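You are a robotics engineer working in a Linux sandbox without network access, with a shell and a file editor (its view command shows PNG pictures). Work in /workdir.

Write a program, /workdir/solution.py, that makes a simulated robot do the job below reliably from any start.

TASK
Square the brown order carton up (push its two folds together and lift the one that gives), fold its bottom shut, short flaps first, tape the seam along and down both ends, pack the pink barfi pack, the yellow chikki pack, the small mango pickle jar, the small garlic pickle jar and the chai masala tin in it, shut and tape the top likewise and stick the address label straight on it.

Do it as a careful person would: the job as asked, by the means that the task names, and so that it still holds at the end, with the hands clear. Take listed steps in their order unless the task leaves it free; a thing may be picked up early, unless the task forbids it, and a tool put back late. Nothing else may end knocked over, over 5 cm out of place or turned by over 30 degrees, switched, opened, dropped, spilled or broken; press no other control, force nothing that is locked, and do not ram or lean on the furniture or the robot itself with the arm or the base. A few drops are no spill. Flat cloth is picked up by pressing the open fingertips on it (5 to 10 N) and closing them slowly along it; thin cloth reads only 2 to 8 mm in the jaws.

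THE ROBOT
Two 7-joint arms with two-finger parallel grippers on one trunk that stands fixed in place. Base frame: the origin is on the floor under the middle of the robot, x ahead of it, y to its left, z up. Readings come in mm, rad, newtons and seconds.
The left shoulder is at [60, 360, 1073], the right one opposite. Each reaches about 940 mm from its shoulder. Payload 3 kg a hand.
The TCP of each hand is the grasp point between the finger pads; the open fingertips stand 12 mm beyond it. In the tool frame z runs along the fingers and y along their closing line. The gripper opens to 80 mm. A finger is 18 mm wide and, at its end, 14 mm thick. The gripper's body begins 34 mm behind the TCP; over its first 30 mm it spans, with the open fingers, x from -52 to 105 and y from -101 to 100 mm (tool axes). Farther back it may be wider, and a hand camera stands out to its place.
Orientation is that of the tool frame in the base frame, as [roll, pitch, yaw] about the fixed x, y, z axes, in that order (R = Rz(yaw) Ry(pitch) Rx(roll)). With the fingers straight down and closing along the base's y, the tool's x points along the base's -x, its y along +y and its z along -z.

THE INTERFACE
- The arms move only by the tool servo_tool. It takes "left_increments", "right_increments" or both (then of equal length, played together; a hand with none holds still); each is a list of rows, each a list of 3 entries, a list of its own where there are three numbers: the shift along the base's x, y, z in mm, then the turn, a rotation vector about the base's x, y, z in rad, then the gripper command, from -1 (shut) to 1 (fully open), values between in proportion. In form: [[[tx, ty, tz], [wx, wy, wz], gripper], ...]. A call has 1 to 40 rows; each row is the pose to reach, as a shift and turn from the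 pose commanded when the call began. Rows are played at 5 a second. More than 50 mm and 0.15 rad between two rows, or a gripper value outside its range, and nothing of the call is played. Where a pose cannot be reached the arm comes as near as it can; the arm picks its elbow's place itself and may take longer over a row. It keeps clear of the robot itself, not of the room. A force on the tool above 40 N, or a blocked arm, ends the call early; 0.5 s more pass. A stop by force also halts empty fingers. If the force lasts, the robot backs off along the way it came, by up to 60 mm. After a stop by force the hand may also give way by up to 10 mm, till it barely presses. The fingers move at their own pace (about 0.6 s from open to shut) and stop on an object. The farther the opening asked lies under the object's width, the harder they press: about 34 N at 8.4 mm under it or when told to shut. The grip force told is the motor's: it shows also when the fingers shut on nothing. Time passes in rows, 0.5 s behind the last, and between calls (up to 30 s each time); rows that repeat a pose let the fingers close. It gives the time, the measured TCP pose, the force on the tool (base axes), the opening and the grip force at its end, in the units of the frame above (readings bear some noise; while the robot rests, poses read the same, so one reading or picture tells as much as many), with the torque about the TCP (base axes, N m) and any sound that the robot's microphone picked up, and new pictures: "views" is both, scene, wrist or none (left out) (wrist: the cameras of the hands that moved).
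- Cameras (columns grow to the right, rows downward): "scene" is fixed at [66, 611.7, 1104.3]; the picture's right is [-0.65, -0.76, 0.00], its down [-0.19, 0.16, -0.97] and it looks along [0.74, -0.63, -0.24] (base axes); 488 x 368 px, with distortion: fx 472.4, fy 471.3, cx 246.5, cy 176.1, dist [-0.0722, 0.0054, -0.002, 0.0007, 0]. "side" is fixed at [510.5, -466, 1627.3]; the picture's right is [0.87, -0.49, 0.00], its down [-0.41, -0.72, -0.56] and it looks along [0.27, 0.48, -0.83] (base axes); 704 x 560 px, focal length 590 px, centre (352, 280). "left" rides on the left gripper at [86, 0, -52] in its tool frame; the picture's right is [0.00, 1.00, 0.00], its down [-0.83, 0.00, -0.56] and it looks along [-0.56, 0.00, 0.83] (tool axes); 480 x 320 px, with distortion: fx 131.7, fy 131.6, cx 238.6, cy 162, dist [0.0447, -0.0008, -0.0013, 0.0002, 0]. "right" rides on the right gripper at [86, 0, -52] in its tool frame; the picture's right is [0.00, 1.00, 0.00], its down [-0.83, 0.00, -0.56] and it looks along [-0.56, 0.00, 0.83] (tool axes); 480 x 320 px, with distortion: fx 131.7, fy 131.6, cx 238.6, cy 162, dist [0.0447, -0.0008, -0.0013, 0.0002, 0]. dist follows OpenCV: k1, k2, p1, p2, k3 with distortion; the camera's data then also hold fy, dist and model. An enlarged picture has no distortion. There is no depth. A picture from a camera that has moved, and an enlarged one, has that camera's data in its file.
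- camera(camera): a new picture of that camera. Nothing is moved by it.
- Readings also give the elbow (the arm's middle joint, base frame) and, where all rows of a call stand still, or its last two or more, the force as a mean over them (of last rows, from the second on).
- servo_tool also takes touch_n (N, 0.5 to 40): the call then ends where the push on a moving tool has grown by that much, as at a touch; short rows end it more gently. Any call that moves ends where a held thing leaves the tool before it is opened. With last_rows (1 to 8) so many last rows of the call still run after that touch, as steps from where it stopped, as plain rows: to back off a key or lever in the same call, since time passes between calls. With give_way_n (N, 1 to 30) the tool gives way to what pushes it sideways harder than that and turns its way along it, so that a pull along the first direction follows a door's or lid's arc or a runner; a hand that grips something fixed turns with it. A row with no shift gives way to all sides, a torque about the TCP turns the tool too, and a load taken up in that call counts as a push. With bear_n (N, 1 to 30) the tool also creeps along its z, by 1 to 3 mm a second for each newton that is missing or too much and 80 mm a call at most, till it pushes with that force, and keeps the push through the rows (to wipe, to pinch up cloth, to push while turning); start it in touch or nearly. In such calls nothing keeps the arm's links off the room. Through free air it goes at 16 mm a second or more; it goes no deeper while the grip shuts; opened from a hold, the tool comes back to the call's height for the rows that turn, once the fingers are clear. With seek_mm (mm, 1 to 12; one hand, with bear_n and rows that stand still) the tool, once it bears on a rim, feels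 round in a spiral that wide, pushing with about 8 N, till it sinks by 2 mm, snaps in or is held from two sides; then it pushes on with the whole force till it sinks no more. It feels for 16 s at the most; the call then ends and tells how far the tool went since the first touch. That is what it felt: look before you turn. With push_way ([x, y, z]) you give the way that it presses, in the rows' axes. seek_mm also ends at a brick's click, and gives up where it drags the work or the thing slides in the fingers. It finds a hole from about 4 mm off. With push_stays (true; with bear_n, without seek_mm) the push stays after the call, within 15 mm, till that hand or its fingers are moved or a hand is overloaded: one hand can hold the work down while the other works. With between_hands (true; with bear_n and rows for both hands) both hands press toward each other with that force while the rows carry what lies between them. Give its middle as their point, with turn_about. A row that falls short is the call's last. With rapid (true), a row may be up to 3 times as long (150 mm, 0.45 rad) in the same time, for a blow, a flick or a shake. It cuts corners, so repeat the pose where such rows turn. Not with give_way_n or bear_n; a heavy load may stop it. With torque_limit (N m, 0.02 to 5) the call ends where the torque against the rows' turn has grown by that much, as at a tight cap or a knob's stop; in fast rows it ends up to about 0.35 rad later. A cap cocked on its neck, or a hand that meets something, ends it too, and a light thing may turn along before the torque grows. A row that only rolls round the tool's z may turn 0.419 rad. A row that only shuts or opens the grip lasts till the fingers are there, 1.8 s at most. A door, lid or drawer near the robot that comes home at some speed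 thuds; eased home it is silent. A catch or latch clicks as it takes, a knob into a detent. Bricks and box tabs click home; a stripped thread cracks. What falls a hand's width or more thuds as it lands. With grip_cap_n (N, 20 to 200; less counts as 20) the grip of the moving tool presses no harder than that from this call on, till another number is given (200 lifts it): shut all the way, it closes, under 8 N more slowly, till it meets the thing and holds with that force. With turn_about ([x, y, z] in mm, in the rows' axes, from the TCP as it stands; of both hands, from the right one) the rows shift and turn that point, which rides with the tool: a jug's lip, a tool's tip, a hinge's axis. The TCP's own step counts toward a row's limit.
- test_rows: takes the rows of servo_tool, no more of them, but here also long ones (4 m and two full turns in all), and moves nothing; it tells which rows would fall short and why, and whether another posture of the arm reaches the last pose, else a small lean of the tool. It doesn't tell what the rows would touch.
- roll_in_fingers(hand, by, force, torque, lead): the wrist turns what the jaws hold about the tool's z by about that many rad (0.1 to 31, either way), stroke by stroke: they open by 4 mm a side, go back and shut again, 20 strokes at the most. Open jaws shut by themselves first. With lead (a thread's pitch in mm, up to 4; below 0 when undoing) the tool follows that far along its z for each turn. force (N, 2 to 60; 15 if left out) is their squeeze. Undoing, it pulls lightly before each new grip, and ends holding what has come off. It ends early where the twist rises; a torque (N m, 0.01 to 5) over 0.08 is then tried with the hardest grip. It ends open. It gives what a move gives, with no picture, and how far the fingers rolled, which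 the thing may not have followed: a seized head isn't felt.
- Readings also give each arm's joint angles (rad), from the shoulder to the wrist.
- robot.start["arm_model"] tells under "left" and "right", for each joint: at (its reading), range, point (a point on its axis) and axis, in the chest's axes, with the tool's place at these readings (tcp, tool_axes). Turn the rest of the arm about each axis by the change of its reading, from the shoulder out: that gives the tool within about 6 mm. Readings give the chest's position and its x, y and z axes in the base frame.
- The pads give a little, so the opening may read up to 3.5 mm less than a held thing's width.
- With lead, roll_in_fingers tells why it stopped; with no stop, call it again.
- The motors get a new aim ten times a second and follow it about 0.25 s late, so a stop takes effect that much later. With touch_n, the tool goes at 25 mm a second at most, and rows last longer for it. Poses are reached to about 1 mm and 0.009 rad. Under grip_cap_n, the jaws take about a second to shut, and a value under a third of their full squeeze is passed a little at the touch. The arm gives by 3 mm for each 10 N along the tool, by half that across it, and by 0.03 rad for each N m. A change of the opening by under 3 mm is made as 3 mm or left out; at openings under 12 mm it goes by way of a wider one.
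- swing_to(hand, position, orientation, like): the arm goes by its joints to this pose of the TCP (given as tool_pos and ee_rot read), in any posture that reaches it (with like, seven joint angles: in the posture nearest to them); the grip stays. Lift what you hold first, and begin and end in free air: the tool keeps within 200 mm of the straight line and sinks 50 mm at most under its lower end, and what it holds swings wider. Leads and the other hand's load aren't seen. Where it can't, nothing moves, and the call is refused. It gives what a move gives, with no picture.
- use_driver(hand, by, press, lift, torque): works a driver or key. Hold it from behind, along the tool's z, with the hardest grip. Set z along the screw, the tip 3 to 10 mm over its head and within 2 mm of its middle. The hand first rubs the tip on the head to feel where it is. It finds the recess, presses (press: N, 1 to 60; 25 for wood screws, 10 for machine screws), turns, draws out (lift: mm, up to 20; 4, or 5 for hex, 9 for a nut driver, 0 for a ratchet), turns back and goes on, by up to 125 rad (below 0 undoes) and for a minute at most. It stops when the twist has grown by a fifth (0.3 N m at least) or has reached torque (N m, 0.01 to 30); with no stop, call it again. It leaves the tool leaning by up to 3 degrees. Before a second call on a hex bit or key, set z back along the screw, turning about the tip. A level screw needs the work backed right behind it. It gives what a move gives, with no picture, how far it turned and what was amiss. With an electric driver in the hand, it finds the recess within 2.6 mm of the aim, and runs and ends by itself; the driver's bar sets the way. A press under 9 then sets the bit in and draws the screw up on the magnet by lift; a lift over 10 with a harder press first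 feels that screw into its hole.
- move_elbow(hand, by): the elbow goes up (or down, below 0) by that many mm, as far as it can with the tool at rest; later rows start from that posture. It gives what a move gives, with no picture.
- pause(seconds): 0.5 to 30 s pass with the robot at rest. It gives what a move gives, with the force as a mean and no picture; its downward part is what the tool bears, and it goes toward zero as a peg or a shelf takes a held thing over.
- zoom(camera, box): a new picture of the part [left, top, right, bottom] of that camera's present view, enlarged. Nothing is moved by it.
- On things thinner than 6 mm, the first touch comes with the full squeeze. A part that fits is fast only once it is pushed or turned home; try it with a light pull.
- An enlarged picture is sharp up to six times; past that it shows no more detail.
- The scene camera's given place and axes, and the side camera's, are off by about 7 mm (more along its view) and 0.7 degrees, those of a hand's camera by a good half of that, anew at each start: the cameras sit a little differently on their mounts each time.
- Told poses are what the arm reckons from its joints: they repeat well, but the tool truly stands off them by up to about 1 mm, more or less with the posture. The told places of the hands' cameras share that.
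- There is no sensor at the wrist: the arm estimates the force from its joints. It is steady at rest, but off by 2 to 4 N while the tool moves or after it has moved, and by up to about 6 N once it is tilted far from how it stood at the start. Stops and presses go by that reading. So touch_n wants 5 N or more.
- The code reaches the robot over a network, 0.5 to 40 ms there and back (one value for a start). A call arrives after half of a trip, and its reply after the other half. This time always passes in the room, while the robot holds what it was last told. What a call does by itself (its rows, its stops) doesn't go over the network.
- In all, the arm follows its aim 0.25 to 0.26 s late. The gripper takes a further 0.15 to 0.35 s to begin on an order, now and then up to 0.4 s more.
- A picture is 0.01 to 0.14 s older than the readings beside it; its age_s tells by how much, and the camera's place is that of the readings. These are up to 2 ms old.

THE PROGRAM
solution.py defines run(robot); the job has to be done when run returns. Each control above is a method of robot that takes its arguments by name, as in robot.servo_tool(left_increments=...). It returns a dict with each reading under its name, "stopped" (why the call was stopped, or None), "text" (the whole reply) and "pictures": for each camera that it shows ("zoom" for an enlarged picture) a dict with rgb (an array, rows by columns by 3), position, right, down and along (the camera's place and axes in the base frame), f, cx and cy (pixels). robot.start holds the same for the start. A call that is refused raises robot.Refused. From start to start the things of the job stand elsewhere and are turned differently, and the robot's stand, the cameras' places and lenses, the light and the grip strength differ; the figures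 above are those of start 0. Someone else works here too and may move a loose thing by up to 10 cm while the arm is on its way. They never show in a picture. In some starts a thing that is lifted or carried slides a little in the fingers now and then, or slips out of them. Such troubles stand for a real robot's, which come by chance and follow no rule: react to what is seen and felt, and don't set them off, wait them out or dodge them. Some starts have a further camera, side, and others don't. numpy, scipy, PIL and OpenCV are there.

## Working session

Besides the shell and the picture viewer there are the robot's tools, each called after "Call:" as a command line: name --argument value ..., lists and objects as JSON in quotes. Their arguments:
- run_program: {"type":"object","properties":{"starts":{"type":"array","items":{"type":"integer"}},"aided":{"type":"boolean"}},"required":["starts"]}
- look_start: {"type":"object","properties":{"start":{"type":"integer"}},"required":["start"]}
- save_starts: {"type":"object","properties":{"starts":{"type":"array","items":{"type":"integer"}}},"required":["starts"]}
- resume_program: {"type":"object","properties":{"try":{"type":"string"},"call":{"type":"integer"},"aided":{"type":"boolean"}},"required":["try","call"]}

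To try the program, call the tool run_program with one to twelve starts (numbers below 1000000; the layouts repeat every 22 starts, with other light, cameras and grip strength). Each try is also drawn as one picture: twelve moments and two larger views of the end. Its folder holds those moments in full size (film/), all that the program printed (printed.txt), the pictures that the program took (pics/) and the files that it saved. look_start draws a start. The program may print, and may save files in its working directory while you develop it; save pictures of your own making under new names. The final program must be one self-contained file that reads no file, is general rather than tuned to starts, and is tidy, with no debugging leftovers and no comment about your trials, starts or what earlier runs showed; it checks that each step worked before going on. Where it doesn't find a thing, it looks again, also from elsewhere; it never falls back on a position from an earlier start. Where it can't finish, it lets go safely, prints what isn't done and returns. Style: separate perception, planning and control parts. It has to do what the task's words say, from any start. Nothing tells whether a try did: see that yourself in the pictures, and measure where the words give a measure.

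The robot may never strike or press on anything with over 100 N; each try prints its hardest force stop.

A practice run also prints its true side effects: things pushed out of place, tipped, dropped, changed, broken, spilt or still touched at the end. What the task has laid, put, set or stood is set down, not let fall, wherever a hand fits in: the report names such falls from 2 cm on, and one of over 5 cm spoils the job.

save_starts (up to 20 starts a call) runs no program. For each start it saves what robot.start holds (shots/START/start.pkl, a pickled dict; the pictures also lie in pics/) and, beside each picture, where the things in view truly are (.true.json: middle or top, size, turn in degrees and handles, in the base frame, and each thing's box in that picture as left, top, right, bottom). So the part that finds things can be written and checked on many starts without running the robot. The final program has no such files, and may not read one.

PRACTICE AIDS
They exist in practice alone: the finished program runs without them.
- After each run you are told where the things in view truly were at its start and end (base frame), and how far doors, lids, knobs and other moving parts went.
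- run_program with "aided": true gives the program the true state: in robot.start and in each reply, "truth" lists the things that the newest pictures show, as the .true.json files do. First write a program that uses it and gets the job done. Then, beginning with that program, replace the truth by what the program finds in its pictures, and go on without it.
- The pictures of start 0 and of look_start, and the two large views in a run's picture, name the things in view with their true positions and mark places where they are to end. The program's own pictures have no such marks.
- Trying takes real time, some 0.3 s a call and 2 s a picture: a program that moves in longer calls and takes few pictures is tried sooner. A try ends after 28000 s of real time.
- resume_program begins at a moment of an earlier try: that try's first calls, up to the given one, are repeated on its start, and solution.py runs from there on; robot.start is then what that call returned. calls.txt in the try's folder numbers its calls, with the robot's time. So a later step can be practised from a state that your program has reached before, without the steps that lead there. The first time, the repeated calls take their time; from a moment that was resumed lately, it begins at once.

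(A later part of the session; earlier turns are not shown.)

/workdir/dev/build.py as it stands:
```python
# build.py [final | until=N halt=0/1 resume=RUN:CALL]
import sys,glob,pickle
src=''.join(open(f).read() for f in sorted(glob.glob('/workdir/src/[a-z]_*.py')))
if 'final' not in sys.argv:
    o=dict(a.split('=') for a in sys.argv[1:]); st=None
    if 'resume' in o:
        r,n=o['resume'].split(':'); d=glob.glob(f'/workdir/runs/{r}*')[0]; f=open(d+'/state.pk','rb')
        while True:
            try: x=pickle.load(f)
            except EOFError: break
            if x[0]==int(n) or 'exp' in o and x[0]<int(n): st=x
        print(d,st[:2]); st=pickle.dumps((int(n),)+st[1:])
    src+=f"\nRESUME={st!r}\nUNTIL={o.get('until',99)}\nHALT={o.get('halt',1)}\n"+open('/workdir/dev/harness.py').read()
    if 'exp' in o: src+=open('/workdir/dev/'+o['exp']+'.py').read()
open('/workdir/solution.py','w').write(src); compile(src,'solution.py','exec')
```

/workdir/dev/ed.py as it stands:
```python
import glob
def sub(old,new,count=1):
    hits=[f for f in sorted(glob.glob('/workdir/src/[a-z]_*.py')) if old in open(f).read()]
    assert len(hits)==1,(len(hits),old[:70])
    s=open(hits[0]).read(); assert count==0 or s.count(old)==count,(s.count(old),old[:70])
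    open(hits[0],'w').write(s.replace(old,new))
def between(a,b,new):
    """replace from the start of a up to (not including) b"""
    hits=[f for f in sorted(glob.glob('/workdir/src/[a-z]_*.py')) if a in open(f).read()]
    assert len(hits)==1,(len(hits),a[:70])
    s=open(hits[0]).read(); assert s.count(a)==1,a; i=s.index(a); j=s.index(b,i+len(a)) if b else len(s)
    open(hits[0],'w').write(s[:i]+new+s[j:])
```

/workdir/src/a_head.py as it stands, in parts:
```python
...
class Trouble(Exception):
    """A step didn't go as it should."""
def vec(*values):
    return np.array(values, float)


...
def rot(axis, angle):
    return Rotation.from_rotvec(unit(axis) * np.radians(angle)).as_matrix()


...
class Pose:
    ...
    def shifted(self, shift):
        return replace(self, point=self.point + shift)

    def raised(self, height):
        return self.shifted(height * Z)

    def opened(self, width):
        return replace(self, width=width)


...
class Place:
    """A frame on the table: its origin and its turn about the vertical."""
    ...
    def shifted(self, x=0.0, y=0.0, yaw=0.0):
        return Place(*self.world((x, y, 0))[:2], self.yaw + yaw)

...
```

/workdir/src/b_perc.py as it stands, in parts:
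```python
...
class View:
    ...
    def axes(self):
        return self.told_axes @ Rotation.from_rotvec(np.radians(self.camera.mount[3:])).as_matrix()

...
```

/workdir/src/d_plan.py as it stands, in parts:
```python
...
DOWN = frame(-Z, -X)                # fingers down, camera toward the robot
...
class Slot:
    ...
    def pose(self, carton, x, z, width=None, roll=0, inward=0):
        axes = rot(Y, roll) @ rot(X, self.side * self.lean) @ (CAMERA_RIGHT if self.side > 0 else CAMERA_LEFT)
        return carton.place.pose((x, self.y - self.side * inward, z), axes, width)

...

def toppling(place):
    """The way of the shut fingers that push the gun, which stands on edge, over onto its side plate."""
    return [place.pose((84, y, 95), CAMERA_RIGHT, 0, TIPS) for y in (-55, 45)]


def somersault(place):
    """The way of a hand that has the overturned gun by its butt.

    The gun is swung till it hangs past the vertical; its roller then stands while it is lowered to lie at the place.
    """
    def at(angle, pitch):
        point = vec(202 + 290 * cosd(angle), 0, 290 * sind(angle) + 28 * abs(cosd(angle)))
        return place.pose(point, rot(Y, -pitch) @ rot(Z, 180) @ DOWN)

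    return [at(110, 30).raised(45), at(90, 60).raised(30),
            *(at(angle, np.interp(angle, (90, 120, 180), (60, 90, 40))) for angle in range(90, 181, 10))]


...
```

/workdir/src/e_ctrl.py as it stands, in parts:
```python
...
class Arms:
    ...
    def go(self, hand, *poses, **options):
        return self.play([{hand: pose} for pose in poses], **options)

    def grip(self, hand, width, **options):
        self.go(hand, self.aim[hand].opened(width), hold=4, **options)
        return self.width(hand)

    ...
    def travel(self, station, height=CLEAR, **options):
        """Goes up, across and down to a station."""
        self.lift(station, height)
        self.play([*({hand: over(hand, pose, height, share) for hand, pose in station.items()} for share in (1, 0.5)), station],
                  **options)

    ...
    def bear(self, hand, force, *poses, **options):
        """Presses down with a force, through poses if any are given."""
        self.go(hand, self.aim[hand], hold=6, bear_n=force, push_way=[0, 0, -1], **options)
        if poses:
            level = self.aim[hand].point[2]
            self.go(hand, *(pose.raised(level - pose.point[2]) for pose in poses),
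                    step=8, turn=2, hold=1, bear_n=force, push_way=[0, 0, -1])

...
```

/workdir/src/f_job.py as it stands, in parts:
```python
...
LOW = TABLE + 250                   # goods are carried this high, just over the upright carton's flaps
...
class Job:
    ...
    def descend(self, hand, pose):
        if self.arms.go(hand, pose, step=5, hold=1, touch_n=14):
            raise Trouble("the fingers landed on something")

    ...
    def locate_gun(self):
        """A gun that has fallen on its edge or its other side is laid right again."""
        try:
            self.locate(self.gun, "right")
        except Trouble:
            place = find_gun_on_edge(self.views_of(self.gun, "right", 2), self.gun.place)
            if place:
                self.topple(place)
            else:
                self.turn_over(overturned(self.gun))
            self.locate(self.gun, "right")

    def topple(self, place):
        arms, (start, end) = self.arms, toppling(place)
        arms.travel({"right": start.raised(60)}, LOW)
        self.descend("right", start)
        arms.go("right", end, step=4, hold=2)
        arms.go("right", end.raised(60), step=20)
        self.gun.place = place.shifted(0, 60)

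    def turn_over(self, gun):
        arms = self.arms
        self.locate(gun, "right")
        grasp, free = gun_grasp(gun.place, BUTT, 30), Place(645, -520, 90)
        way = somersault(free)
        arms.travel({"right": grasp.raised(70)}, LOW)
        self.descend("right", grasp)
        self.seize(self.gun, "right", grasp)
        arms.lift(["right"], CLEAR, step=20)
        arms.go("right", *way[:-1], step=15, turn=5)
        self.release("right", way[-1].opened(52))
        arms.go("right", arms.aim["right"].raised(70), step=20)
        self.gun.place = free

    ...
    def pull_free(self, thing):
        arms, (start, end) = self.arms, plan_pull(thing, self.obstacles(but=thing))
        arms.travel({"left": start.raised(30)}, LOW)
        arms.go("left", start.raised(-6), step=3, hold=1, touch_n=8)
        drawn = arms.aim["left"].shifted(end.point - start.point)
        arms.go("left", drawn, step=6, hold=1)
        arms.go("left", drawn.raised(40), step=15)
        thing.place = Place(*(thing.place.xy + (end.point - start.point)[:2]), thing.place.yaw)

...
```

Call:
resume_program --try "116_start40" --call 328

```text
start 40: the program ran to its end; ended at 1014 s after 129 calls; force stops 0; side effects: none; picture: runs/117_start40/film.png
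truly, at the start (base frame, mm): brown order carton middle [721.0, 49.0, 742.0], turned -96.0 degrees; pink barfi pack middle [762.0, 328.0, 758.0], turned -18.0 degrees; brown order carton inside top [676.0, 54.0, 828.0], turned -96.0 degrees; yellow chikki pack middle [885.0, 264.0, 755.0], turned 29.0 degrees; small mango pickle jar middle [636.0, 245.0, 761.0], turned -109.0 degrees; small garlic pickle jar middle [616.0, 360.0, 761.0], turned -112.0 degrees; chai masala tin middle [735.0, 230.0, 761.0], turned -99.0 degrees; address label middle [895.0, -228.0, 815.0], turned -109.0 degrees; brown order carton back bottom flap middle [611.0, -110.0, 752.0], turned to 0.0 degrees (shut 90.0, open 0.0); brown order carton right bottom flap middle [611.0, -146.0, 745.0], turned to -0.0 degrees (shut 90.0, open 0.0); brown order carton back wall middle [704.0, -120.0, 752.0], turned to 178.0 degrees (shut 90.0, open 0.0); brown order carton right wall middle [701.0, -155.0, 745.0], turned to 2.0 degrees (shut 90.0, open 0.0); brown order carton front bottom flap middle [627.0, 59.0, 742.0], turned to 0.0 degrees (shut 90.0, open 0.0); brown order carton left bottom flap middle [635.0, 93.0, 749.0], turned to 0.0 degrees (shut 90.0, open 0.0); brown order carton back top flap middle [797.0, -129.0, 752.0], turned to 0.0 degrees (shut 90.0, open 0.0); brown order carton right top flap middle [790.0, -163.0, 745.0], turned to -0.0 degrees (shut 90.0, open 0.0)
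truly, at the end (base frame, mm): brown order carton middle [624.0, -141.0, 792.0], turned 156.0 degrees; pink barfi pack middle [754.0, -72.0, 765.0], turned -114.0 degrees; brown order carton inside top [660.0, -62.0, 748.0], turned 156.0 degrees; yellow chikki pack middle [672.0, -34.0, 758.0], turned -114.0 degrees; small mango pickle jar middle [588.0, 4.0, 769.0], turned 138.0 degrees; small garlic pickle jar middle [641.0, -104.0, 765.0], turned 133.0 degrees; chai masala tin middle [565.0, -50.0, 768.0], turned -33.0 degrees; address label middle [895.0, -228.0, 815.0], turned -109.0 degrees; brown order carton front top flap middle [624.0, -141.0, 886.0], turned to 0.0 degrees (shut 90.0, open 0.0); brown order carton right top flap middle [548.0, -11.0, 882.0], turned to -1.2 degrees (shut 90.0, open 0.0); brown order carton left top flap middle [772.0, -112.0, 882.0], turned to -1.4 degrees (shut 90.0, open 0.0); brown order carton back top flap middle [695.0, 17.0, 886.0], turned to 0.7 degrees (shut 90.0, open 0.0); brown order carton right wall middle [549.0, -11.0, 792.0], turned to 89.7 degrees (shut 90.0, open 0.0); brown order carton left wall middle [771.0, -112.0, 792.0], turned to 89.7 degrees (shut 90.0, open 0.0); brown order carton back wall middle [695.0, 18.0, 792.0], turned to 90.3 degrees (shut 90.0, open 0.0); brown order carton front bottom flap middle [642.0, -102.0, 742.0], turned to 90.0 degrees (shut 90.0, open 0.0)
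truly, parts that move: brown order carton back bottom flap turns from 90 (shut) to 0 (open) degrees: 0 at the start, -0.1 to 90.3 on the way, 90 at the end; brown order carton right bottom flap turns from 90 (shut) to 0 (open) degrees: -0 at the start, -0 to 115.6 on the way, 89.7 at the end; brown order carton back wall turns from 90 (shut) to 0 (open) degrees: 178 at the start, 47.4 to 178 on the way, 90.3 at the end; brown order carton right wall turns from 90 (shut) to 0 (open) degrees: 2 at the start, 2 to 132.6 on the way, 89.7 at the end; brown order carton front bottom flap turns from 90 (shut) to 0 (open) degrees: 0 at the start, -0.2 to 90.3 on the way, 90 at the end; brown order carton left bottom flap turns from 90 (shut) to 0 (open) degrees: 0 at the start, 0 to 116.2 on the way, 89.7 at the end; brown order carton back top flap turns from 90 (shut) to 0 (open) degrees: 0 at the start, -1.1 to 6.4 on the way, 0.7 at the end; brown order carton right top flap turns from 90 (shut) to 0 (open) degrees: -0 at the start, -1.2 to 0.6 on the way, -1.2 at the end
Trouble in trying to pack the goods: the hand can't get at the chikki pack
```

```bash
cd /workdir; sed -n 1,60p runs/117_start40/log.txt | cut -c1-200
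```

```text
== 13 pack the goods #328 t0
#329 t760 rest>travel l[ 520.2  299.6 1080.3] F[-1.2  0.5 -1.2] w79.6 r[ 520.5 -380.2 1080. ] F[ 0.9 -1.2  0.6] w40.0 
#330 t764 views_of>travel l[880.2 330.1 895.3] F[ 1.   1.2 -1.3] w79.6 
  find_thing chikki pack [90. 50. 30.](951.9,330.0,27.8) -> (951.9,330.0,27.9) |  | pics [331] 0.1s
  plan_pull -> [[918. 318. 780.] [852. 342. 780.]] 0.0s
#332 t765 travel>lift l[880.1 329.9 990.6] F[-0.6  0.1 -3. ] w79.6 
#333 t771 pull_free>travel l[918.2 318.3 809.9] F[-1.   0.7 -1.5] w0.0 
#334 t774 get_at>pull_free l[918.3 318.3 785.2] F[-1.7  0.2 -0.4] w0.0 stopped in row 11 (left hand): the force on the tool changed by as much as was asked; the commanded pose now lies on the row's li
#335 t777 get_at>pull_free l[852.8 341.5 784.7] F[ 0.7  0.9 -1.1] w0.0 
#336 t778 get_at>pull_free l[852.5 342.2 824.6] F[-1.4 -0.1 -2.1] w0.0 
#337 t780 travel>lift l[852.5 341.4 989.3] F[-1.9 -0.3 -1.8] w0.0 
#338 t786 views_of>travel l[819.2 354.8 894.9] F[-0.6  1.7 -1.6] w0.0 
  find_thing chikki pack [90. 50. 30.](886.2,353.9,27.9) -> (948.7,330.5,24.8) |  | pics [339] 0.0s
#340 t788 travel>lift l[818.9 354.3 990.2] F[-1.3  0.  -1.1] w0.0 
#341 t790 views_of>travel l[881.9 330.9 895.5] F[-1.5  0.4 -1.7] w0.0 
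  find_thing chikki pack [90. 50. 30.](948.7,330.5,24.8) -> (948.6,330.6,26.4) |  | pics [342] 0.0s
  plan_pull -> [[914. 319. 780.] [848. 343. 780.]] 0.0s
#343 t791 travel>lift l[881.3 331.2 989.5] F[-1.4  0.1 -1. ] w0.0 
#344 t798 pull_free>travel l[914.3 319.8 810.1] F[-1.1  0.8 -1.3] w0.0 
#345 t800 get_at>pull_free l[914.8 319.5 785. ] F[-0.7  0.3 -0.6] w0.0 stopped in row 12 (left hand): the force on the tool changed by as much as was asked; the commanded pose now lies on the row's li
#346 t803 get_at>pull_free l[848.  343.6 784.5] F[-1.5  0.7 -2.4] w0.0 
#347 t805 get_at>pull_free l[847.9 343.6 824.9] F[-1.   0.2 -1.9] w0.0 
#348 t807 travel>lift l[848.4 343.8 989.5] F[-0.3  0.1 -1.8] w0.0 
#349 t813 views_of>travel l[815.8 354.3 895.3] F[-0.5  0.6 -1.5] w0.0 
  find_thing chikki pack [90. 50. 30.](882.8,354.5,26.4) -> (944.7,331.3,23.7) |  | pics [350] 0.0s
#351 t814 travel>lift l[815.8 354.1 989.8] F[-0.1  1.  -1.9] w0.0 
#352 t816 views_of>travel l[877.2 331.4 894.8] F[ 0.3  0.9 -1.2] w0.0 
  find_thing chikki pack [90. 50. 30.](944.7,331.3,23.7) -> (944.7,330.9,25.1) |  | pics [353] 0.0s
  plan_pull -> [[931. 344. 778.] [866. 368. 778.]] 0.0s
#354 t818 travel>lift l[877.7 331.  990.1] F[ 0.2  0.7 -1.9] w0.0 
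#355 t821 pull_free>travel l[931.5 343.8 808.1] F[-0.2  0.4 -2.5] w0.0 
#356 t823 get_at>pull_free l[932.1 343.9 784.6] F[-0.5 -0.8  0.2] w0.0 stopped in row 11 (left hand): the force on the tool changed by as much as was asked; the commanded pose now lies on the row's li
#357 t826 get_at>pull_free l[865.8 367.6 784.4] F[ 0.1  0.3 -2. ] w0.0 
#358 t828 get_at>pull_free l[865.4 367.8 824.4] F[-0.4 -0.2 -2.5] w0.0 
!! the hand can't get at the chikki pack
#359 t829 let_go>wait l[865.4 367.6 824.4] F[-0.4 -0.2 -2.4] w0.0 r[ 520.  -380.  1079.9] F[ 0.5 -0.1  0.8] w40.0 
#360 t831 let_go>grip l[865.4 367.6 824.4] F[-0.5 -0.5 -2. ] w9.9 g0.1 
#361 t832 _run_code>let_go l[854.  371.4 833.8] F[-1.3  0.  -1.5] w9.9 
#362 t836 let_go>lift l[ 854.5  371.3 1059.9] F[-1.5  0.7 -2.5] w9.9 
#363 t840 rest>travel l[ 519.8  300.5 1080.4] F[-0.5  0.4 -1.8] w9.9 
#364 t843 rest>unwind l[ 520.2  299.8 1079.8] F[-0.8  0.9 -0.2] w9.9 r[ 520.  -380.  1079.9] F[ 0.9 -1.4 -1.1] w40.0 
#365 t844 let_go>lift r[ 520.  -379.9 1079.9] F[ 0.9 -1.5 -1.2] w40.0 
#366 t845 rest>travel r[ 520.  -380.  1079.9] F[ 1.  -1.5 -1.2] w40.0 
#367 t848 look_afresh>travel l[ 627.5   67.1 1112.3] F[-2.3 -0.1 -1.7] w9.9 r[ 679.7 -189.7 1111.3] F[ 1.  -0.7  1.4] w40.0 
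  find_carton  -> (659.4,-60.4,-24.5) skew89.6 [-0.9  1.7  1.1  0.5] |  | pics [368, 369] 0.5s
  find_carton  -> (659.4,-60.4,-24.5) skew89.6 [-0.9  1.7  1.1  0.5] |  | pics [368, 369] 0.5s
  find_carton_among  -> (659.4,-60.4,-24.5) skew89.6 [-0.9  1.7  1.1  0.5] |  | pics [368, 369] 1.0s
== 13 pack the goods #369 t848
#370 t851 rest>travel l[ 520.   300.4 1080. ] F[-0.8  0.  -1. ] w9.9 r[ 519.6 -380.2 1080.2] F[ 1.5 -0.3 -0.1] w40.0 
#371 t855 views_of>travel l[812.1 355.1 895.3] F[-1.   0.3 -0.6] w9.9 
  find_thing chikki pack [90. 50. 30.](878.9,354.9,25.1) -> (941.7,332.4,23.8) |  | pics [372] 0.0s
#373 t857 travel>lift l[811.9 354.8 989.5] F[-0.7 -0.4 -1.4] w9.9 
#374 t859 views_of>travel l[874.9 332.2 895. ] F[-0.4  0.5 -1.2] w9.9 
  find_thing chikki pack [90. 50. 30.](941.7,332.4,23.8) -> (941.6,332.0,24.8) |  | pics [375] 0.0s
  plan_pull -> [[933. 330. 778.] [864. 318. 778.]] 0.0s
#376 t860 travel>lift l[874.4 332.9 989.2] F[-1.3  0.1 -2.1] w9.9 
#377 t863 pull_free>travel l[932.4 329.9 807.5] F[-1.1 -0.6 -2.2] w0.0 
#378 t866 get_at>pull_free l[933.3 329.7 784.6] F[ 0.1 -0.4  0.2] w0.0 stopped in row 11 (left hand): the force on the tool changed by as much as was asked; the commanded pose now lies on the row's li
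#379 t869 get_at>pull_free l[864.  318.4 784.5] F[ 0.   0.5 -2. ] w0.0 
#380 t870 get_at>pull_free l[863.1 318.4 824.2] F[-2.   0.4 -2. ] w0.0 
```

```bash
cd /workdir/dev; python3 - <<'E'
from ed import *
sub('''        drawn = arms.aim["left"].shifted(end.point - start.point)
        arms.go("left", drawn, step=6, hold=1)
        arms.go("left", drawn.raised(40), step=15)
''','''        arms.bear("left", 12, end)
        arms.go("left", arms.aim["left"].raised(40), step=15)
''')
E
python3 build.py resume=116_start40:328 until=14 halt=0
```

```text
/workdir/runs/116_start40 (328, 13)
```

Call:
resume_program --try "116_start40" --call 328

```text
start 40: the program ran to its end; ended at 848 s after 44 calls; force stops 0; side effects: none; picture: runs/118_start40/film.png
truly, at the start (base frame, mm): brown order carton middle [721.0, 49.0, 742.0], turned -96.0 degrees; pink barfi pack middle [762.0, 328.0, 758.0], turned -18.0 degrees; brown order carton inside top [676.0, 54.0, 828.0], turned -96.0 degrees; yellow chikki pack middle [885.0, 264.0, 755.0], turned 29.0 degrees; small mango pickle jar middle [636.0, 245.0, 761.0], turned -109.0 degrees; small garlic pickle jar middle [616.0, 360.0, 761.0], turned -112.0 degrees; chai masala tin middle [735.0, 230.0, 761.0], turned -99.0 degrees; address label middle [895.0, -228.0, 815.0], turned -109.0 degrees; brown order carton back bottom flap middle [611.0, -110.0, 752.0], turned to 0.0 degrees (shut 90.0, open 0.0); brown order carton right bottom flap middle [611.0, -146.0, 745.0], turned to -0.0 degrees (shut 90.0, open 0.0); brown order carton back wall middle [704.0, -120.0, 752.0], turned to 178.0 degrees (shut 90.0, open 0.0); brown order carton right wall middle [701.0, -155.0, 745.0],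 turned to 2.0 degrees (shut 90.0, open 0.0); brown order carton front bottom flap middle [627.0, 59.0, 742.0], turned to 0.0 degrees (shut 90.0, open 0.0); brown order carton left bottom flap middle [635.0, 93.0, 749.0], turned to 0.0 degrees (shut 90.0, open 0.0); brown order carton back top flap middle [797.0, -129.0, 752.0], turned to 0.0 degrees (shut 90.0, open 0.0); brown order carton right top flap middle [790.0, -163.0, 745.0], turned to -0.0 degrees (shut 90.0, open 0.0)
truly, at the end (base frame, mm): brown order carton middle [624.0, -141.0, 792.0], turned 156.0 degrees; pink barfi pack middle [754.0, -72.0, 765.0], turned -114.0 degrees; brown order carton inside top [660.0, -62.0, 748.0], turned 156.0 degrees; yellow chikki pack middle [672.0, -34.0, 758.0], turned -114.0 degrees; small mango pickle jar middle [588.0, 4.0, 769.0], turned 138.0 degrees; small garlic pickle jar middle [616.0, 360.0, 761.0], turned -112.0 degrees; chai masala tin middle [565.0, -50.0, 768.0], turned -33.0 degrees; address label middle [895.0, -228.0, 815.0], turned -109.0 degrees; brown order carton front top flap middle [624.0, -141.0, 886.0], turned to 0.0 degrees (shut 90.0, open 0.0); brown order carton right top flap middle [548.0, -11.0, 882.0], turned to -1.2 degrees (shut 90.0, open 0.0); brown order carton left top flap middle [772.0, -112.0, 882.0], turned to -1.4 degrees (shut 90.0, open 0.0); brown order carton back top flap middle [695.0, 17.0, 886.0], turned to 0.7 degrees (shut 90.0, open 0.0); brown order carton right wall middle [549.0, -11.0, 792.0], turned to 89.7 degrees (shut 90.0, open 0.0); brown order carton left wall middle [771.0, -112.0, 792.0], turned to 89.7 degrees (shut 90.0, open 0.0); brown order carton back wall middle [695.0, 18.0, 792.0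], turned to 90.3 degrees (shut 90.0, open 0.0); brown order carton front bottom flap middle [642.0, -102.0, 742.0], turned to 90.0 degrees (shut 90.0, open 0.0)
truly, parts that move: brown order carton back bottom flap turns from 90 (shut) to 0 (open) degrees: 0 at the start, 0 to 90 on the way, 90 at the end; brown order carton right bottom flap turns from 90 (shut) to 0 (open) degrees: -0 at the start, -0 to 89.7 on the way, 89.7 at the end; brown order carton back wall turns from 90 (shut) to 0 (open) degrees: 178 at the start, 90.3 to 178 on the way, 90.3 at the end; brown order carton right wall turns from 90 (shut) to 0 (open) degrees: 2 at the start, 2 to 89.7 on the way, 89.7 at the end; brown order carton front bottom flap turns from 90 (shut) to 0 (open) degrees: 0 at the start, 0 to 90 on the way, 90 at the end; brown order carton left bottom flap turns from 90 (shut) to 0 (open) degrees: 0 at the start, 0 to 89.7 on the way, 89.7 at the end; brown order carton back top flap turns from 90 (shut) to 0 (open) degrees: 0 at the start, 0 to 0.7 on the way, 0.7 at the end; brown order carton right top flap turns from 90 (shut) to 0 (open) degrees: -0 at the start, -1.2 to -0 on the way, -1.2 at the end
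```

```bash
cd /workdir; sed -n 1,34p runs/118_start40/log.txt | cut -c1-170; cd dev; python3 build.py resume=116_start61:186 until=8 halt=0
```

```text
== 13 pack the goods #328 t0
#329 t760 rest>travel l[ 520.   300.  1080.3] F[-1.6  0.7 -1.1] w79.6 r[ 520.4 -379.9 1080. ] F[ 0.5 -1.2  0.5] w40.0 
#330 t764 views_of>travel l[880.4 330.1 894.9] F[ 0.8  1.1 -1.2] w79.6 
  find_thing chikki pack [90. 50. 30.](951.9,330.0,27.8) -> (952.0,329.7,27.8) |  | pics [331] 0.0s
  plan_pull -> [[918. 318. 780.] [852. 342. 780.]] 0.0s
#332 t765 travel>lift l[879.8 330.  989.9] F[-0.5  0.2 -2.7] w79.6 
#333 t771 pull_free>travel l[918.4 317.7 810.2] F[-1.  -0.1 -1.9] w0.0 
#334 t774 get_at>pull_free l[918.3 317.8 785. ] F[-1.   1.2 -0.9] w0.0 stopped in row 11 (left hand): the force on the tool changed by as much as was asked; the commanded
#335 t776 pull_free>bear l[918.8 317.3 784.8] F[-5.7  0.6 12.1] w0.0 
#336 t778 pull_free>bear l[855.  340.7 785. ] F[ 3.6 -1.9 10.6] w0.0 
#337 t780 get_at>pull_free l[851.5 341.5 815.1] F[-0.3  1.2 -2.4] w0.0 
#338 t782 travel>lift l[851.3 342.  980.1] F[-0.3  0.1 -1.2] w0.0 
#339 t788 views_of>travel l[819.6 353.6 895.5] F[-0.2 -0.1 -0.7] w0.0 
  find_thing chikki pack [90. 50. 30.](886.2,353.6,27.8) -> (885.3,354.3,27.7) |  | pics [340] 0.0s
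  plan_grasp -> [(885.3,354.3,27.7) -180 15 -15] 0.0s
  plan_stopover -> (760.0,360.0,0.0) 0.0s
#341 t790 approach>travel l[872.6 347.1 827.4] F[-1.8  0.7 -0.7] w72.0 
  find_thing chikki pack [90. 50. 30.](885.3,354.3,27.7) -> (884.2,353.8,27.3) |  | pics [342] 0.0s
#343 t793 pick>descend l[872.5 346.9 767.5] F[-0.5  1.5  0.3] w72.0 
#344 t795 seize>grip l[872.6 346.8 767.6] F[-0.5  1.2  0.2] w49.9 g21.0 
#345 t796 move>pick l[872.1 348.1 826.6] F[-1.  -0.1 -2.2] w49.9 
#346 t798 move>set_down l[745.5 359.8 789.5] F[ 0.4  0.7 -2.1] w49.9 
#347 t800 set_down>release l[745.4 360.4 767.8] F[-0.3  1.  -0.3] w49.9 
#348 t802 release>grip l[744.9 359.8 767.5] F[-0.6  0.9  0. ] w71.8 g0.0 
#349 t804 move>set_down l[745.9 360.3 837.4] F[-1.5  1.  -1.8] w71.8 
#350 t805 travel>lift l[745.  360.3 989.2] F[-0.8  0.8 -2.6] w71.8 
#351 t807 views_of>travel l[693.  359.7 895.2] F[ 0.6  1.2 -0.6] w71.8 
  find_thing chikki pack [90. 50. 30.](760.0,360.0,0.0) -> (759.9,359.3,0.3) |  | pics [352] 0.0s
  plan_grasp -> [(759.9,359.3,0.3) -180 0 0] 0.0s
#353 t809 approach>travel l[760.3 359.4 827.3] F[-1.3  1.2 -1.3] w71.8 
  find_thing chikki pack [90. 50. 30.](759.9,359.3,0.3) -> (759.7,358.8,0.8) |  | pics [354] 0.0s
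#355 t812 pick>descend l[760.4 359.5 766.9] F[-0.7  0.9 -0.4] w71.8 
#356 t814 seize>grip l[760.3 359.6 767. ] F[-0.7  1.  -0.4] w49.9 g20.8 
#357 t815 take>pick l[759.8 359.6 827. ] F[ 0.4  1.  -3.1] w49.9 
/workdir/runs/116_start61 (186, 7)
```

Call:
resume_program --try "116_start61" --call 186

```text
start 61: the program ran to its end; ended at 1166 s after 409 calls; force stops 0; side effects: order tape gun on the floor; picture: runs/119_start61/film.png
truly, at the start (base frame, mm): brown order carton middle [668.0, 33.0, 742.0], turned -89.0 degrees; pink barfi pack middle [786.0, 374.0, 758.0], turned 15.0 degrees; brown order carton inside top [623.0, 33.0, 828.0], turned -89.0 degrees; yellow chikki pack middle [866.0, 164.0, 755.0], turned 2.0 degrees; small mango pickle jar middle [664.0, 232.0, 761.0], turned -110.0 degrees; small garlic pickle jar middle [678.0, 326.0, 761.0], turned -112.0 degrees; chai masala tin middle [766.0, 249.0, 761.0], turned -77.0 degrees; address label middle [881.0, -273.0, 815.0], turned -108.0 degrees; brown order carton back bottom flap middle [577.0, -138.0, 752.0], turned to 0.0 degrees (shut 90.0, open 0.0); brown order carton right bottom flap middle [582.0, -173.0, 745.0], turned to -0.0 degrees (shut 90.0, open 0.0); brown order carton back wall middle [671.0, -136.0, 752.0], turned to 178.0 degrees (shut 90.0, open 0.0); brown order carton right wall middle [671.0, -172.0, 745.0], turned to 2.0 degrees (shut 90.0, open 0.0); brown order carton back top flap middle [765.0, -135.0, 752.0], turned to 0.0 degrees (shut 90.0, open 0.0); brown order carton right top flap middle [761.0, -170.0, 745.0], turned to -0.0 degrees (shut 90.0, open 0.0); brown order carton front bottom flap middle [574.0, 32.0, 742.0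], turned to 0.0 degrees (shut 90.0, open 0.0); brown order carton left bottom flap middle [577.0, 67.0, 749.0], turned to 0.0 degrees (shut 90.0, open 0.0)
truly, at the end (base frame, mm): brown order carton middle [640.0, -145.0, 876.0], turned -20.0 degrees; pink barfi pack middle [786.0, 374.0, 758.0], turned 15.0 degrees; brown order carton inside top [669.0, -63.0, 921.0], turned -20.0 degrees; yellow chikki pack middle [866.0, 164.0, 755.0], turned 2.0 degrees; small mango pickle jar middle [664.0, 232.0, 761.0], turned -110.0 degrees; small garlic pickle jar middle [678.0, 326.0, 761.0], turned -112.0 degrees; chai masala tin middle [766.0, 249.0, 761.0], turned -77.0 degrees; address label middle [881.0, -273.0, 815.0], turned -108.0 degrees; brown order carton front bottom flap middle [655.0, -104.0, 927.0], turned to 90.2 degrees (shut 90.0, open 0.0); brown order carton left bottom flap middle [595.0, -37.0, 923.0], turned to 90.0 degrees (shut 90.0, open 0.0); brown order carton left wall middle [555.0, -22.0, 876.0], turned to 89.7 degrees (shut 90.0, open 0.0); brown order carton back wall middle [699.0, 19.0, 876.0], turned to 90.3 degrees (shut 90.0, open 0.0); brown order carton back bottom flap middle [685.0, -22.0, 927.0], turned to 90.3 degrees (shut 90.0, open 0.0); brown order carton front top flap middle [640.0, -144.0, 783.0], turned to 0.4 degrees (shut 90.0, open 0.0); brown order carton right bottom flap middle [744.0, -89.0, 923.0], turned to 90.0 degrees (shut 90.0, open 0.0); brown order carton right wall middle [784.0, -104.0, 876.0], turned to 89.7 degrees (shut 90.0, open 0.0)
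truly, parts that move: brown order carton back bottom flap turns from 90 (shut) to 0 (open) degrees: 0 at the start, -0.6 to 90.3 on the way, 90.3 at the end; brown order carton right bottom flap turns from 90 (shut) to 0 (open) degrees: -0 at the start, -0 to 116.1 on the way, 90 at the end; brown order carton back wall turns from 90 (shut) to 0 (open) degrees: 178 at the start, 47.4 to 178 on the way, 90.3 at the end; brown order carton right wall turns from 90 (shut) to 0 (open) degrees: 2 at the start, 2 to 132.6 on the way, 89.7 at the end; brown order carton back top flap turns from 90 (shut) to 0 (open) degrees: 0 at the start, 0 to 5.5 on the way, 1.6 at the end; brown order carton right top flap turns from 90 (shut) to 0 (open) degrees: -0 at the start, -0 to 0.1 on the way, 0.1 at the end; brown order carton front bottom flap turns from 90 (shut) to 0 (open) degrees: 0 at the start, -1.6 to 90.3 on the way, 90.2 at the end; brown order carton left bottom flap turns from 90 (shut) to 0 (open) degrees: 0 at the start, 0 to 115 on the way, 90 at the end
Trouble in trying to put the tape gun back: the tape gun isn't to be seen
Trouble in trying to put the tape gun back: the tape gun isn't to be seen
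Trouble in trying to put the tape gun back: the tape gun isn't to be seen
Trouble in trying to put the tape gun back: the tape gun isn't to be seen
Trouble in trying to put the tape gun back: the tape gun isn't to be seen
Trouble in trying to put the tape gun back: the tape gun isn't to be seen
Trouble in trying to put the tape gun back: the tape gun isn't to be seen
Not done: put the tape gun back; tip it on its end; stand it upright; pack the goods; fold the top's short flaps; fold the top's long flaps; tape the top; stick the label on; smooth the label; bring the hands clear
```

```bash
cd /workdir; sed -n 1,48p runs/119_start61/log.txt | cut -c1-190; ls runs/119_start61/pics | grep png | head -20 | tr '\n' ' '; cd dev; python3 mont.py 119_start61 3 480 9:15
```

```text
== 7 put the tape gun back #186 t0
#187 t473 views_of>travel r[ 754.5 -501.9  982.4] F[-2.1  0.2 -1.8] w9.9 
#189 t474 travel>lift r[ 754.  -501.7  989.7] F[-1.3  0.7 -2.1] w9.9 
#190 t477 views_of>travel r[ 779.4 -501.3  971.8] F[ 1.4  0.6 -1.3] w9.9 
  find_thing tape gun -> None |  | pics [188, 191] 0.1s
#192 t478 travel>lift r[ 779.3 -500.9  990. ] F[ 0.1  1.6 -2.2] w9.9 
#193 t482 views_of>travel r[ 751.2 -501.5 1020.1] F[ 1.1  1.3 -1.1] w9.9 
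#195 t485 views_of>travel r[ 778. -504. 1011.] F[-0.7  0.2 -1.3] w9.9 
  find_thing tape gun -> None |  | pics [194, 196] 0.1s
#197 t488 views_of>travel r[ 748.6 -502.  1059.8] F[ 0.2  0.8 -1.1] w9.9 
#199 t491 views_of>travel r[ 777.8 -506.2 1053. ] F[-0.1  0.  -0.7] w9.9 
  find_thing tape gun -> None |  | pics [198, 200] 0.2s
#201 t495 views_of>travel r[ 747.  -501.3 1101.6] F[-0.9  0.5 -1.1] w9.9 
#203 t498 views_of>travel r[ 767.2 -508.  1094.7] F[0.6 0.5 0.1] w9.9 
  find_thing tape gun -> None |  | pics [202, 204] 0.3s
#205 t502 views_of>travel r[ 744.5 -501.7 1143.6] F[ 0.1  0.4 -0.5] w9.9 
#207 t505 views_of>travel r[ 751.3 -510.1 1137.7] F[ 0.4  0.7 -0.4] w9.9 
  find_thing tape gun -> None |  | pics [206, 208] 0.6s
#209 t508 views_of>travel r[ 748.8 -502.2 1060.1] F[-0.6  0.9 -1.6] w9.9 
#211 t512 views_of>travel r[ 777.5 -505.9 1052.8] F[ 0.3 -0.9 -1.4] w9.9 
  find_gun_on_edge  -> (705.9,-575.2,20.9) |  | pics [210, 212] 0.2s
#213 t515 topple>travel r[ 803.9 -596.5  907.3] F[-0.1  0.1 -1.3] w0.0 
#214 t518 topple>descend r[ 803.6 -596.   847.2] F[-0.6  0.  -0.3] w0.0 
#215 t524 locate_gun>topple r[ 768.4 -502.7  847. ] F[-0.6  0.2 -2.8] w0.0 
#216 t525 locate_gun>topple r[ 768.  -503.   906.6] F[-0.7  0.4  0.3] w0.0 
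#217 t526 travel>lift r[ 767.7 -503.3  989.3] F[-1.3  0.9 -0.8] w0.0 
#218 t530 views_of>travel r[ 708.4 -488.4  982.2] F[-2.   0.5 -1.9] w0.0 
#220 t532 travel>lift r[ 708.3 -488.2  989.8] F[-2.   0.3 -1.6] w0.0 
#221 t535 views_of>travel r[ 733.4 -488.2  972.2] F[-1.  -0.4 -2. ] w0.0 
  find_thing tape gun -> None |  | pics [219, 222] 0.1s
#223 t536 travel>lift r[ 733.6 -487.8  990. ] F[-1.8  0.  -0.6] w0.0 
#224 t539 views_of>travel r[ 705.6 -488.1 1020.3] F[-2.2  0.3 -2.2] w0.0 
#226 t542 views_of>travel r[ 733.  -491.  1011.7] F[-0.5 -0.6 -1.7] w0.0 
  find_thing tape gun -> None |  | pics [225, 227] 0.1s
#228 t545 views_of>travel r[ 702.6 -488.3 1059.7] F[ 0.1  0.2 -1.7] w0.0 
#230 t549 views_of>travel r[ 731.7 -492.8 1052.6] F[-1.3 -0.5 -1.7] w0.0 
  find_thing tape gun -> None |  | pics [229, 231] 0.2s
#232 t552 views_of>travel r[ 701.  -488.  1101.5] F[-0.4  0.4 -1.9] w0.0 
#234 t555 views_of>travel r[ 731.3 -494.7 1094.5] F[ 1.2 -0.1 -1.4] w0.0 
  find_thing tape gun -> None |  | pics [233, 235] 0.4s
#236 t559 views_of>travel r[ 699.7 -487.8 1143.5] F[-0.1  0.9 -1.9] w0.0 
#238 t562 views_of>travel r[ 731.2 -495.9 1137.8] F[ 0.3  1.5 -1.6] w0.0 
  find_thing tape gun -> None |  | pics [237, 239] 0.6s
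!! the tape gun isn't to be seen
#240 t564 let_go>wait l[ 638.2   65.2 1115.7] F[0.7 0.2 3.1] w80.0 r[ 731.2 -495.9 1137.8] F[ 0.   1.4 -2. ] w0.0 
#241 t566 let_go>lift l[ 638.2   65.1 1115.7] F[0.6 0.2 3. ] w80.0 
#242 t568 rest>travel l[ 519.6  299.7 1079.9] F[1.2 0.9 2.4] w80.0 
#243 t569 let_go>lift r[ 731.1 -495.8 1137.8] F[ 0.7  1.2 -1.7] w0.0 
222_right.png 224_right.png 227_right.png 230_right.png 232_right.png 235_right.png 237_right.png 239_right.png 241_right.png 243_right.png 245_right.png 247_right.png 249_right.png 257_right.png 260_right.png 263_right.png 266_right.png 268_right.png 270_right.png 272_right.png /workdir/runs/119_start61 6
```

View /tmp/a.png

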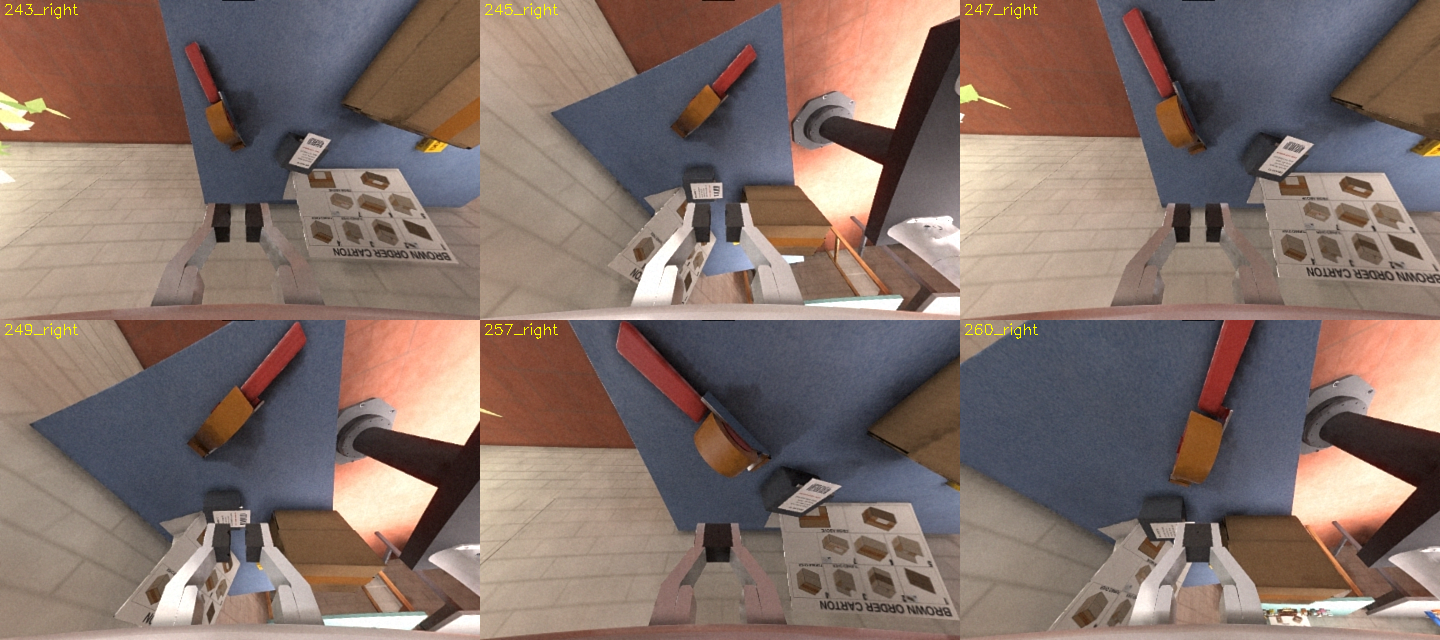

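```bash
cd /workdir/dev; python3 - <<'E'
from ed import *
between("def toppling(place):","def somersault(place):",'''def roll_grasp(place, lean=0, lift=0):
    """The right hand about the roll of the gun that stands on edge at a place, leaning toward its side plate."""
    return place.pose(vec(84, 28, lift) + rot(X, -lean) @ (0, -28, 100), rot(X, -lean) @ DOWN)


''')
between("    def topple(self, place):","    def turn_over(",'''    def lay_flat(self, place):
        """The gun is taken by its roll, leant over till it tips by itself, and let down along a finger."""
        arms, free = self.arms, Place(670, -555, 0)
        arms.travel({"right": roll_grasp(place, 0, 60).opened(80)}, LOW)
        self.descend("right", roll_grasp(place))
        if arms.grip("right", 0) < 40:
            raise Trouble("the tape gun isn't in the hand")
        arms.go("right", roll_grasp(place, 0, 8), roll_grasp(free, 0, 8), *(roll_grasp(free, lean, 8) for lean in (20, 40, 55)),
                step=8, turn=3)
        arms.grip("right", 80)
        arms.go("right", arms.aim["right"].shifted(-70 * arms.aim["right"].axes[:, 2]), step=5)
        self.gun.place = free.shifted(0, 60)

''')
sub("self.topple(place)","self.lay_flat(place)")
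E
python3 build.py resume=116_start61:186 until=8 halt=1
```

```text
/workdir/runs/116_start61 (186, 7)
```

Call:
resume_program --try "116_start61" --call 186

```text
start 61: the program ran to its end; ended at 576 s after 61 calls; force stops 0; side effects: none; picture: runs/120_start61/film.png
truly, at the start (base frame, mm): brown order carton middle [668.0, 33.0, 742.0], turned -89.0 degrees; pink barfi pack middle [786.0, 374.0, 758.0], turned 15.0 degrees; brown order carton inside top [623.0, 33.0, 828.0], turned -89.0 degrees; yellow chikki pack middle [866.0, 164.0, 755.0], turned 2.0 degrees; small mango pickle jar middle [664.0, 232.0, 761.0], turned -110.0 degrees; small garlic pickle jar middle [678.0, 326.0, 761.0], turned -112.0 degrees; chai masala tin middle [766.0, 249.0, 761.0], turned -77.0 degrees; address label middle [881.0, -273.0, 815.0], turned -108.0 degrees; brown order carton back bottom flap middle [577.0, -138.0, 752.0], turned to 0.0 degrees (shut 90.0, open 0.0); brown order carton right bottom flap middle [582.0, -173.0, 745.0], turned to -0.0 degrees (shut 90.0, open 0.0); brown order carton back wall middle [671.0, -136.0, 752.0], turned to 178.0 degrees (shut 90.0, open 0.0); brown order carton right wall middle [671.0, -172.0, 745.0], turned to 2.0 degrees (shut 90.0, open 0.0); brown order carton back top flap middle [765.0, -135.0, 752.0], turned to 0.0 degrees (shut 90.0, open 0.0); brown order carton right top flap middle [761.0, -170.0, 745.0], turned to -0.0 degrees (shut 90.0, open 0.0); brown order carton front bottom flap middle [574.0, 32.0, 742.0], turned to 0.0 degrees (shut 90.0, open 0.0); brown order carton left bottom flap middle [577.0, 67.0, 749.0], turned to 0.0 degrees (shut 90.0, open 0.0)
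truly, at the end (base frame, mm): brown order carton middle [640.0, -145.0, 876.0], turned -20.0 degrees; pink barfi pack middle [786.0, 374.0, 758.0], turned 15.0 degrees; brown order carton inside top [669.0, -63.0, 921.0], turned -20.0 degrees; yellow chikki pack middle [866.0, 164.0, 755.0], turned 2.0 degrees; small mango pickle jar middle [664.0, 232.0, 761.0], turned -110.0 degrees; small garlic pickle jar middle [678.0, 326.0, 761.0], turned -112.0 degrees; chai masala tin middle [766.0, 249.0, 761.0], turned -77.0 degrees; address label middle [881.0, -273.0, 815.0], turned -108.0 degrees; red tape gun middle [748.0, -514.0, 769.0], turned 9.0 degrees; label feeder middle [906.0, -281.0, 777.0], turned -108.0 degrees; brown order carton left bottom flap middle [595.0, -37.0, 923.0], turned to 90.0 degrees (shut 90.0, open 0.0); brown order carton left wall middle [555.0, -22.0, 876.0], turned to 89.7 degrees (shut 90.0, open 0.0); brown order carton back wall middle [699.0, 19.0, 876.0], turned to 90.3 degrees (shut 90.0, open 0.0); brown order carton back bottom flap middle [685.0, -22.0, 927.0], turned to 90.3 degrees (shut 90.0, open 0.0); brown order carton right wall middle [784.0, -104.0, 876.0], turned to 89.7 degrees (shut 90.0, open 0.0); brown order carton front bottom flap middle [655.0, -104.0, 927.0], turned to 90.2 degrees (shut 90.0, open 0.0)
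truly, parts that move: brown order carton back bottom flap turns from 90 (shut) to 0 (open) degrees: 0 at the start, 0 to 90.3 on the way, 90.3 at the end; brown order carton right bottom flap turns from 90 (shut) to 0 (open) degrees: -0 at the start, -0 to 90 on the way, 90 at the end; brown order carton back wall turns from 90 (shut) to 0 (open) degrees: 178 at the start, 90.3 to 178 on the way, 90.3 at the end; brown order carton right wall turns from 90 (shut) to 0 (open) degrees: 2 at the start, 2 to 89.7 on the way, 89.7 at the end; brown order carton back top flap turns from 90 (shut) to 0 (open) degrees: 0 at the start, 0 to 1.6 on the way, 1.6 at the end; brown order carton right top flap turns from 90 (shut) to 0 (open) degrees: -0 at the start, -0 to 0.1 on the way, 0.1 at the end; brown order carton front bottom flap turns from 90 (shut) to 0 (open) degrees: 0 at the start, 0 to 90.2 on the way, 90.2 at the end; brown order carton left bottom flap turns from 90 (shut) to 0 (open) degrees: 0 at the start, 0 to 90 on the way, 90 at the end
```

```bash
cd /workdir; sed -n 20,70p runs/120_start61/log.txt | cut -c1-190
```

```text
#211 t512 views_of>travel r[ 777.1 -506.6 1052.8] F[-0.3 -0.4 -1.4] w9.9 
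  find_gun_on_edge  -> (705.9,-571.2,20.9) |  | pics [210, 212] 0.2s
#213 t514 lay_flat>travel r[ 784.3 -541.   899.9] F[-0.4 -0.2 -1.9] w80.0 
#214 t518 lay_flat>descend r[ 783.8 -540.9  839.8] F[-0.4  0.2 -0.6] w80.0 
#215 t520 lay_flat>grip r[ 783.9 -541.2  840.2] F[-0.1  1.  -0.8] w50.8 g33.9 
#216 t526 locate_gun>lay_flat r[ 753.  -461.   827.9] F[ 1.3  2.  -6.9] w50.8 
#217 t528 lay_flat>grip r[ 753.6 -462.2  826.9] F[ 1.3  1.9 -3.7] w80.0 g0.9 
#218 t532 locate_gun>lay_flat r[ 753.9 -404.4  868.3] F[ 1.3  1.4 -2.1] w79.8 
#219 t533 travel>lift r[ 753.9 -403.7  988.8] F[ 1.   1.  -3.7] w79.8 
#220 t536 views_of>travel r[ 692.7 -477.4  982.3] F[-0.8  0.  -0.8] w79.8 
#222 t537 travel>lift r[ 692.5 -477.3  989.3] F[-0.1  0.8 -1.2] w79.8 
#223 t540 views_of>travel r[ 717.8 -477.1  972.1] F[-0.2 -0.5 -0.5] w79.8 
  find_thing tape gun -> (680.9,-529.5,9.4) |  | pics [221, 224] 0.1s
#225 t541 travel>lift r[ 717.6 -476.8  989.9] F[-1.5 -0.7 -2. ] w79.8 
#226 t544 views_of>travel r[ 704.9 -496.7  982.6] F[-0.8 -0.3 -1.2] w79.8 
#228 t545 travel>lift r[ 704.8 -496.8  989.6] F[-1.  -0.2 -1.3] w79.8 
#229 t548 views_of>travel r[ 730.  -496.3  971.8] F[-0.6 -1.2 -1.5] w79.8 
  find_thing tape gun -> (680.9,-529.7,9.5) |  | pics [227, 230] 0.1s
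#231 t551 rest>travel l[ 519.7  300.2 1079.7] F[0.5 0.2 0.7] w80.0 
  plan_gun_shift -> [[ 689. -528.  767.] [ 689. -528.  777.] [ 693. -530.  777.] [ 697. -531.  777.] [ 701. -533.  777.] [ 705. -534.  777.] [ 709. -536.  777.] [ 713. -537.  777.] [ 713. -5
#232 t552 travel>lift r[ 730.2 -496.3  989.4] F[-0.1  0.7 -2. ] w79.8 
#233 t555 shift_gun>travel r[ 688.4 -529.3  837.3] F[-1.   0.2 -0.8] w51.6 
#234 t558 shift_gun>descend r[ 688.3 -528.9  766.6] F[-1.1  0.6 -0.8] w51.6 
#235 t560 seize>grip r[ 688.2 -528.8  766.5] F[-1.9  0.8  0.9] w22.0 g33.8 M[-0.5, 0.36, 0.13] 
#236 t564 return_gun>shift_gun r[ 712.8 -537.1  777.1] F[-0.5  0.9 -5.1] w22.0 M[-0.45, 0.53, 0.19] 
#237 t565 shift_gun>release r[ 712.4 -537.2  767.2] F[-1.1  0.2 -4.1] w22.0 M[-0.21, 0.54, 0.36] 
#238 t567 release>grip r[ 712.3 -537.2  767.2] F[-0.9  0.9 -1.2] w51.9 g0.0 
#239 t568 return_gun>shift_gun r[ 712.5 -537.1  837.7] F[-1.4 -0.4 -2.4] w51.9 
#240 t570 travel>lift r[ 712.8 -537.   990.2] F[-1.5  0.4 -1.8] w51.9 
#241 t571 views_of>travel r[ 729.5 -505.2  982.9] F[-1.7  1.2  0.5] w51.9 
#243 t572 travel>lift r[ 729.4 -505.   990.7] F[-1.6  1.7 -0.6] w51.9 
#244 t575 views_of>travel r[ 754.8 -504.5  972. ] F[-0.1  0.2 -1.1] w51.9 
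  find_thing tape gun -> (705.1,-538.8,8.9) |  | pics [242, 245] 0.1s
== end #247 t575
```

```bash
cd /workdir/dev; python3 build.py final; cp ../solution.py final_120.py; python3 build.py halt=0
```

```text
(no output)
```

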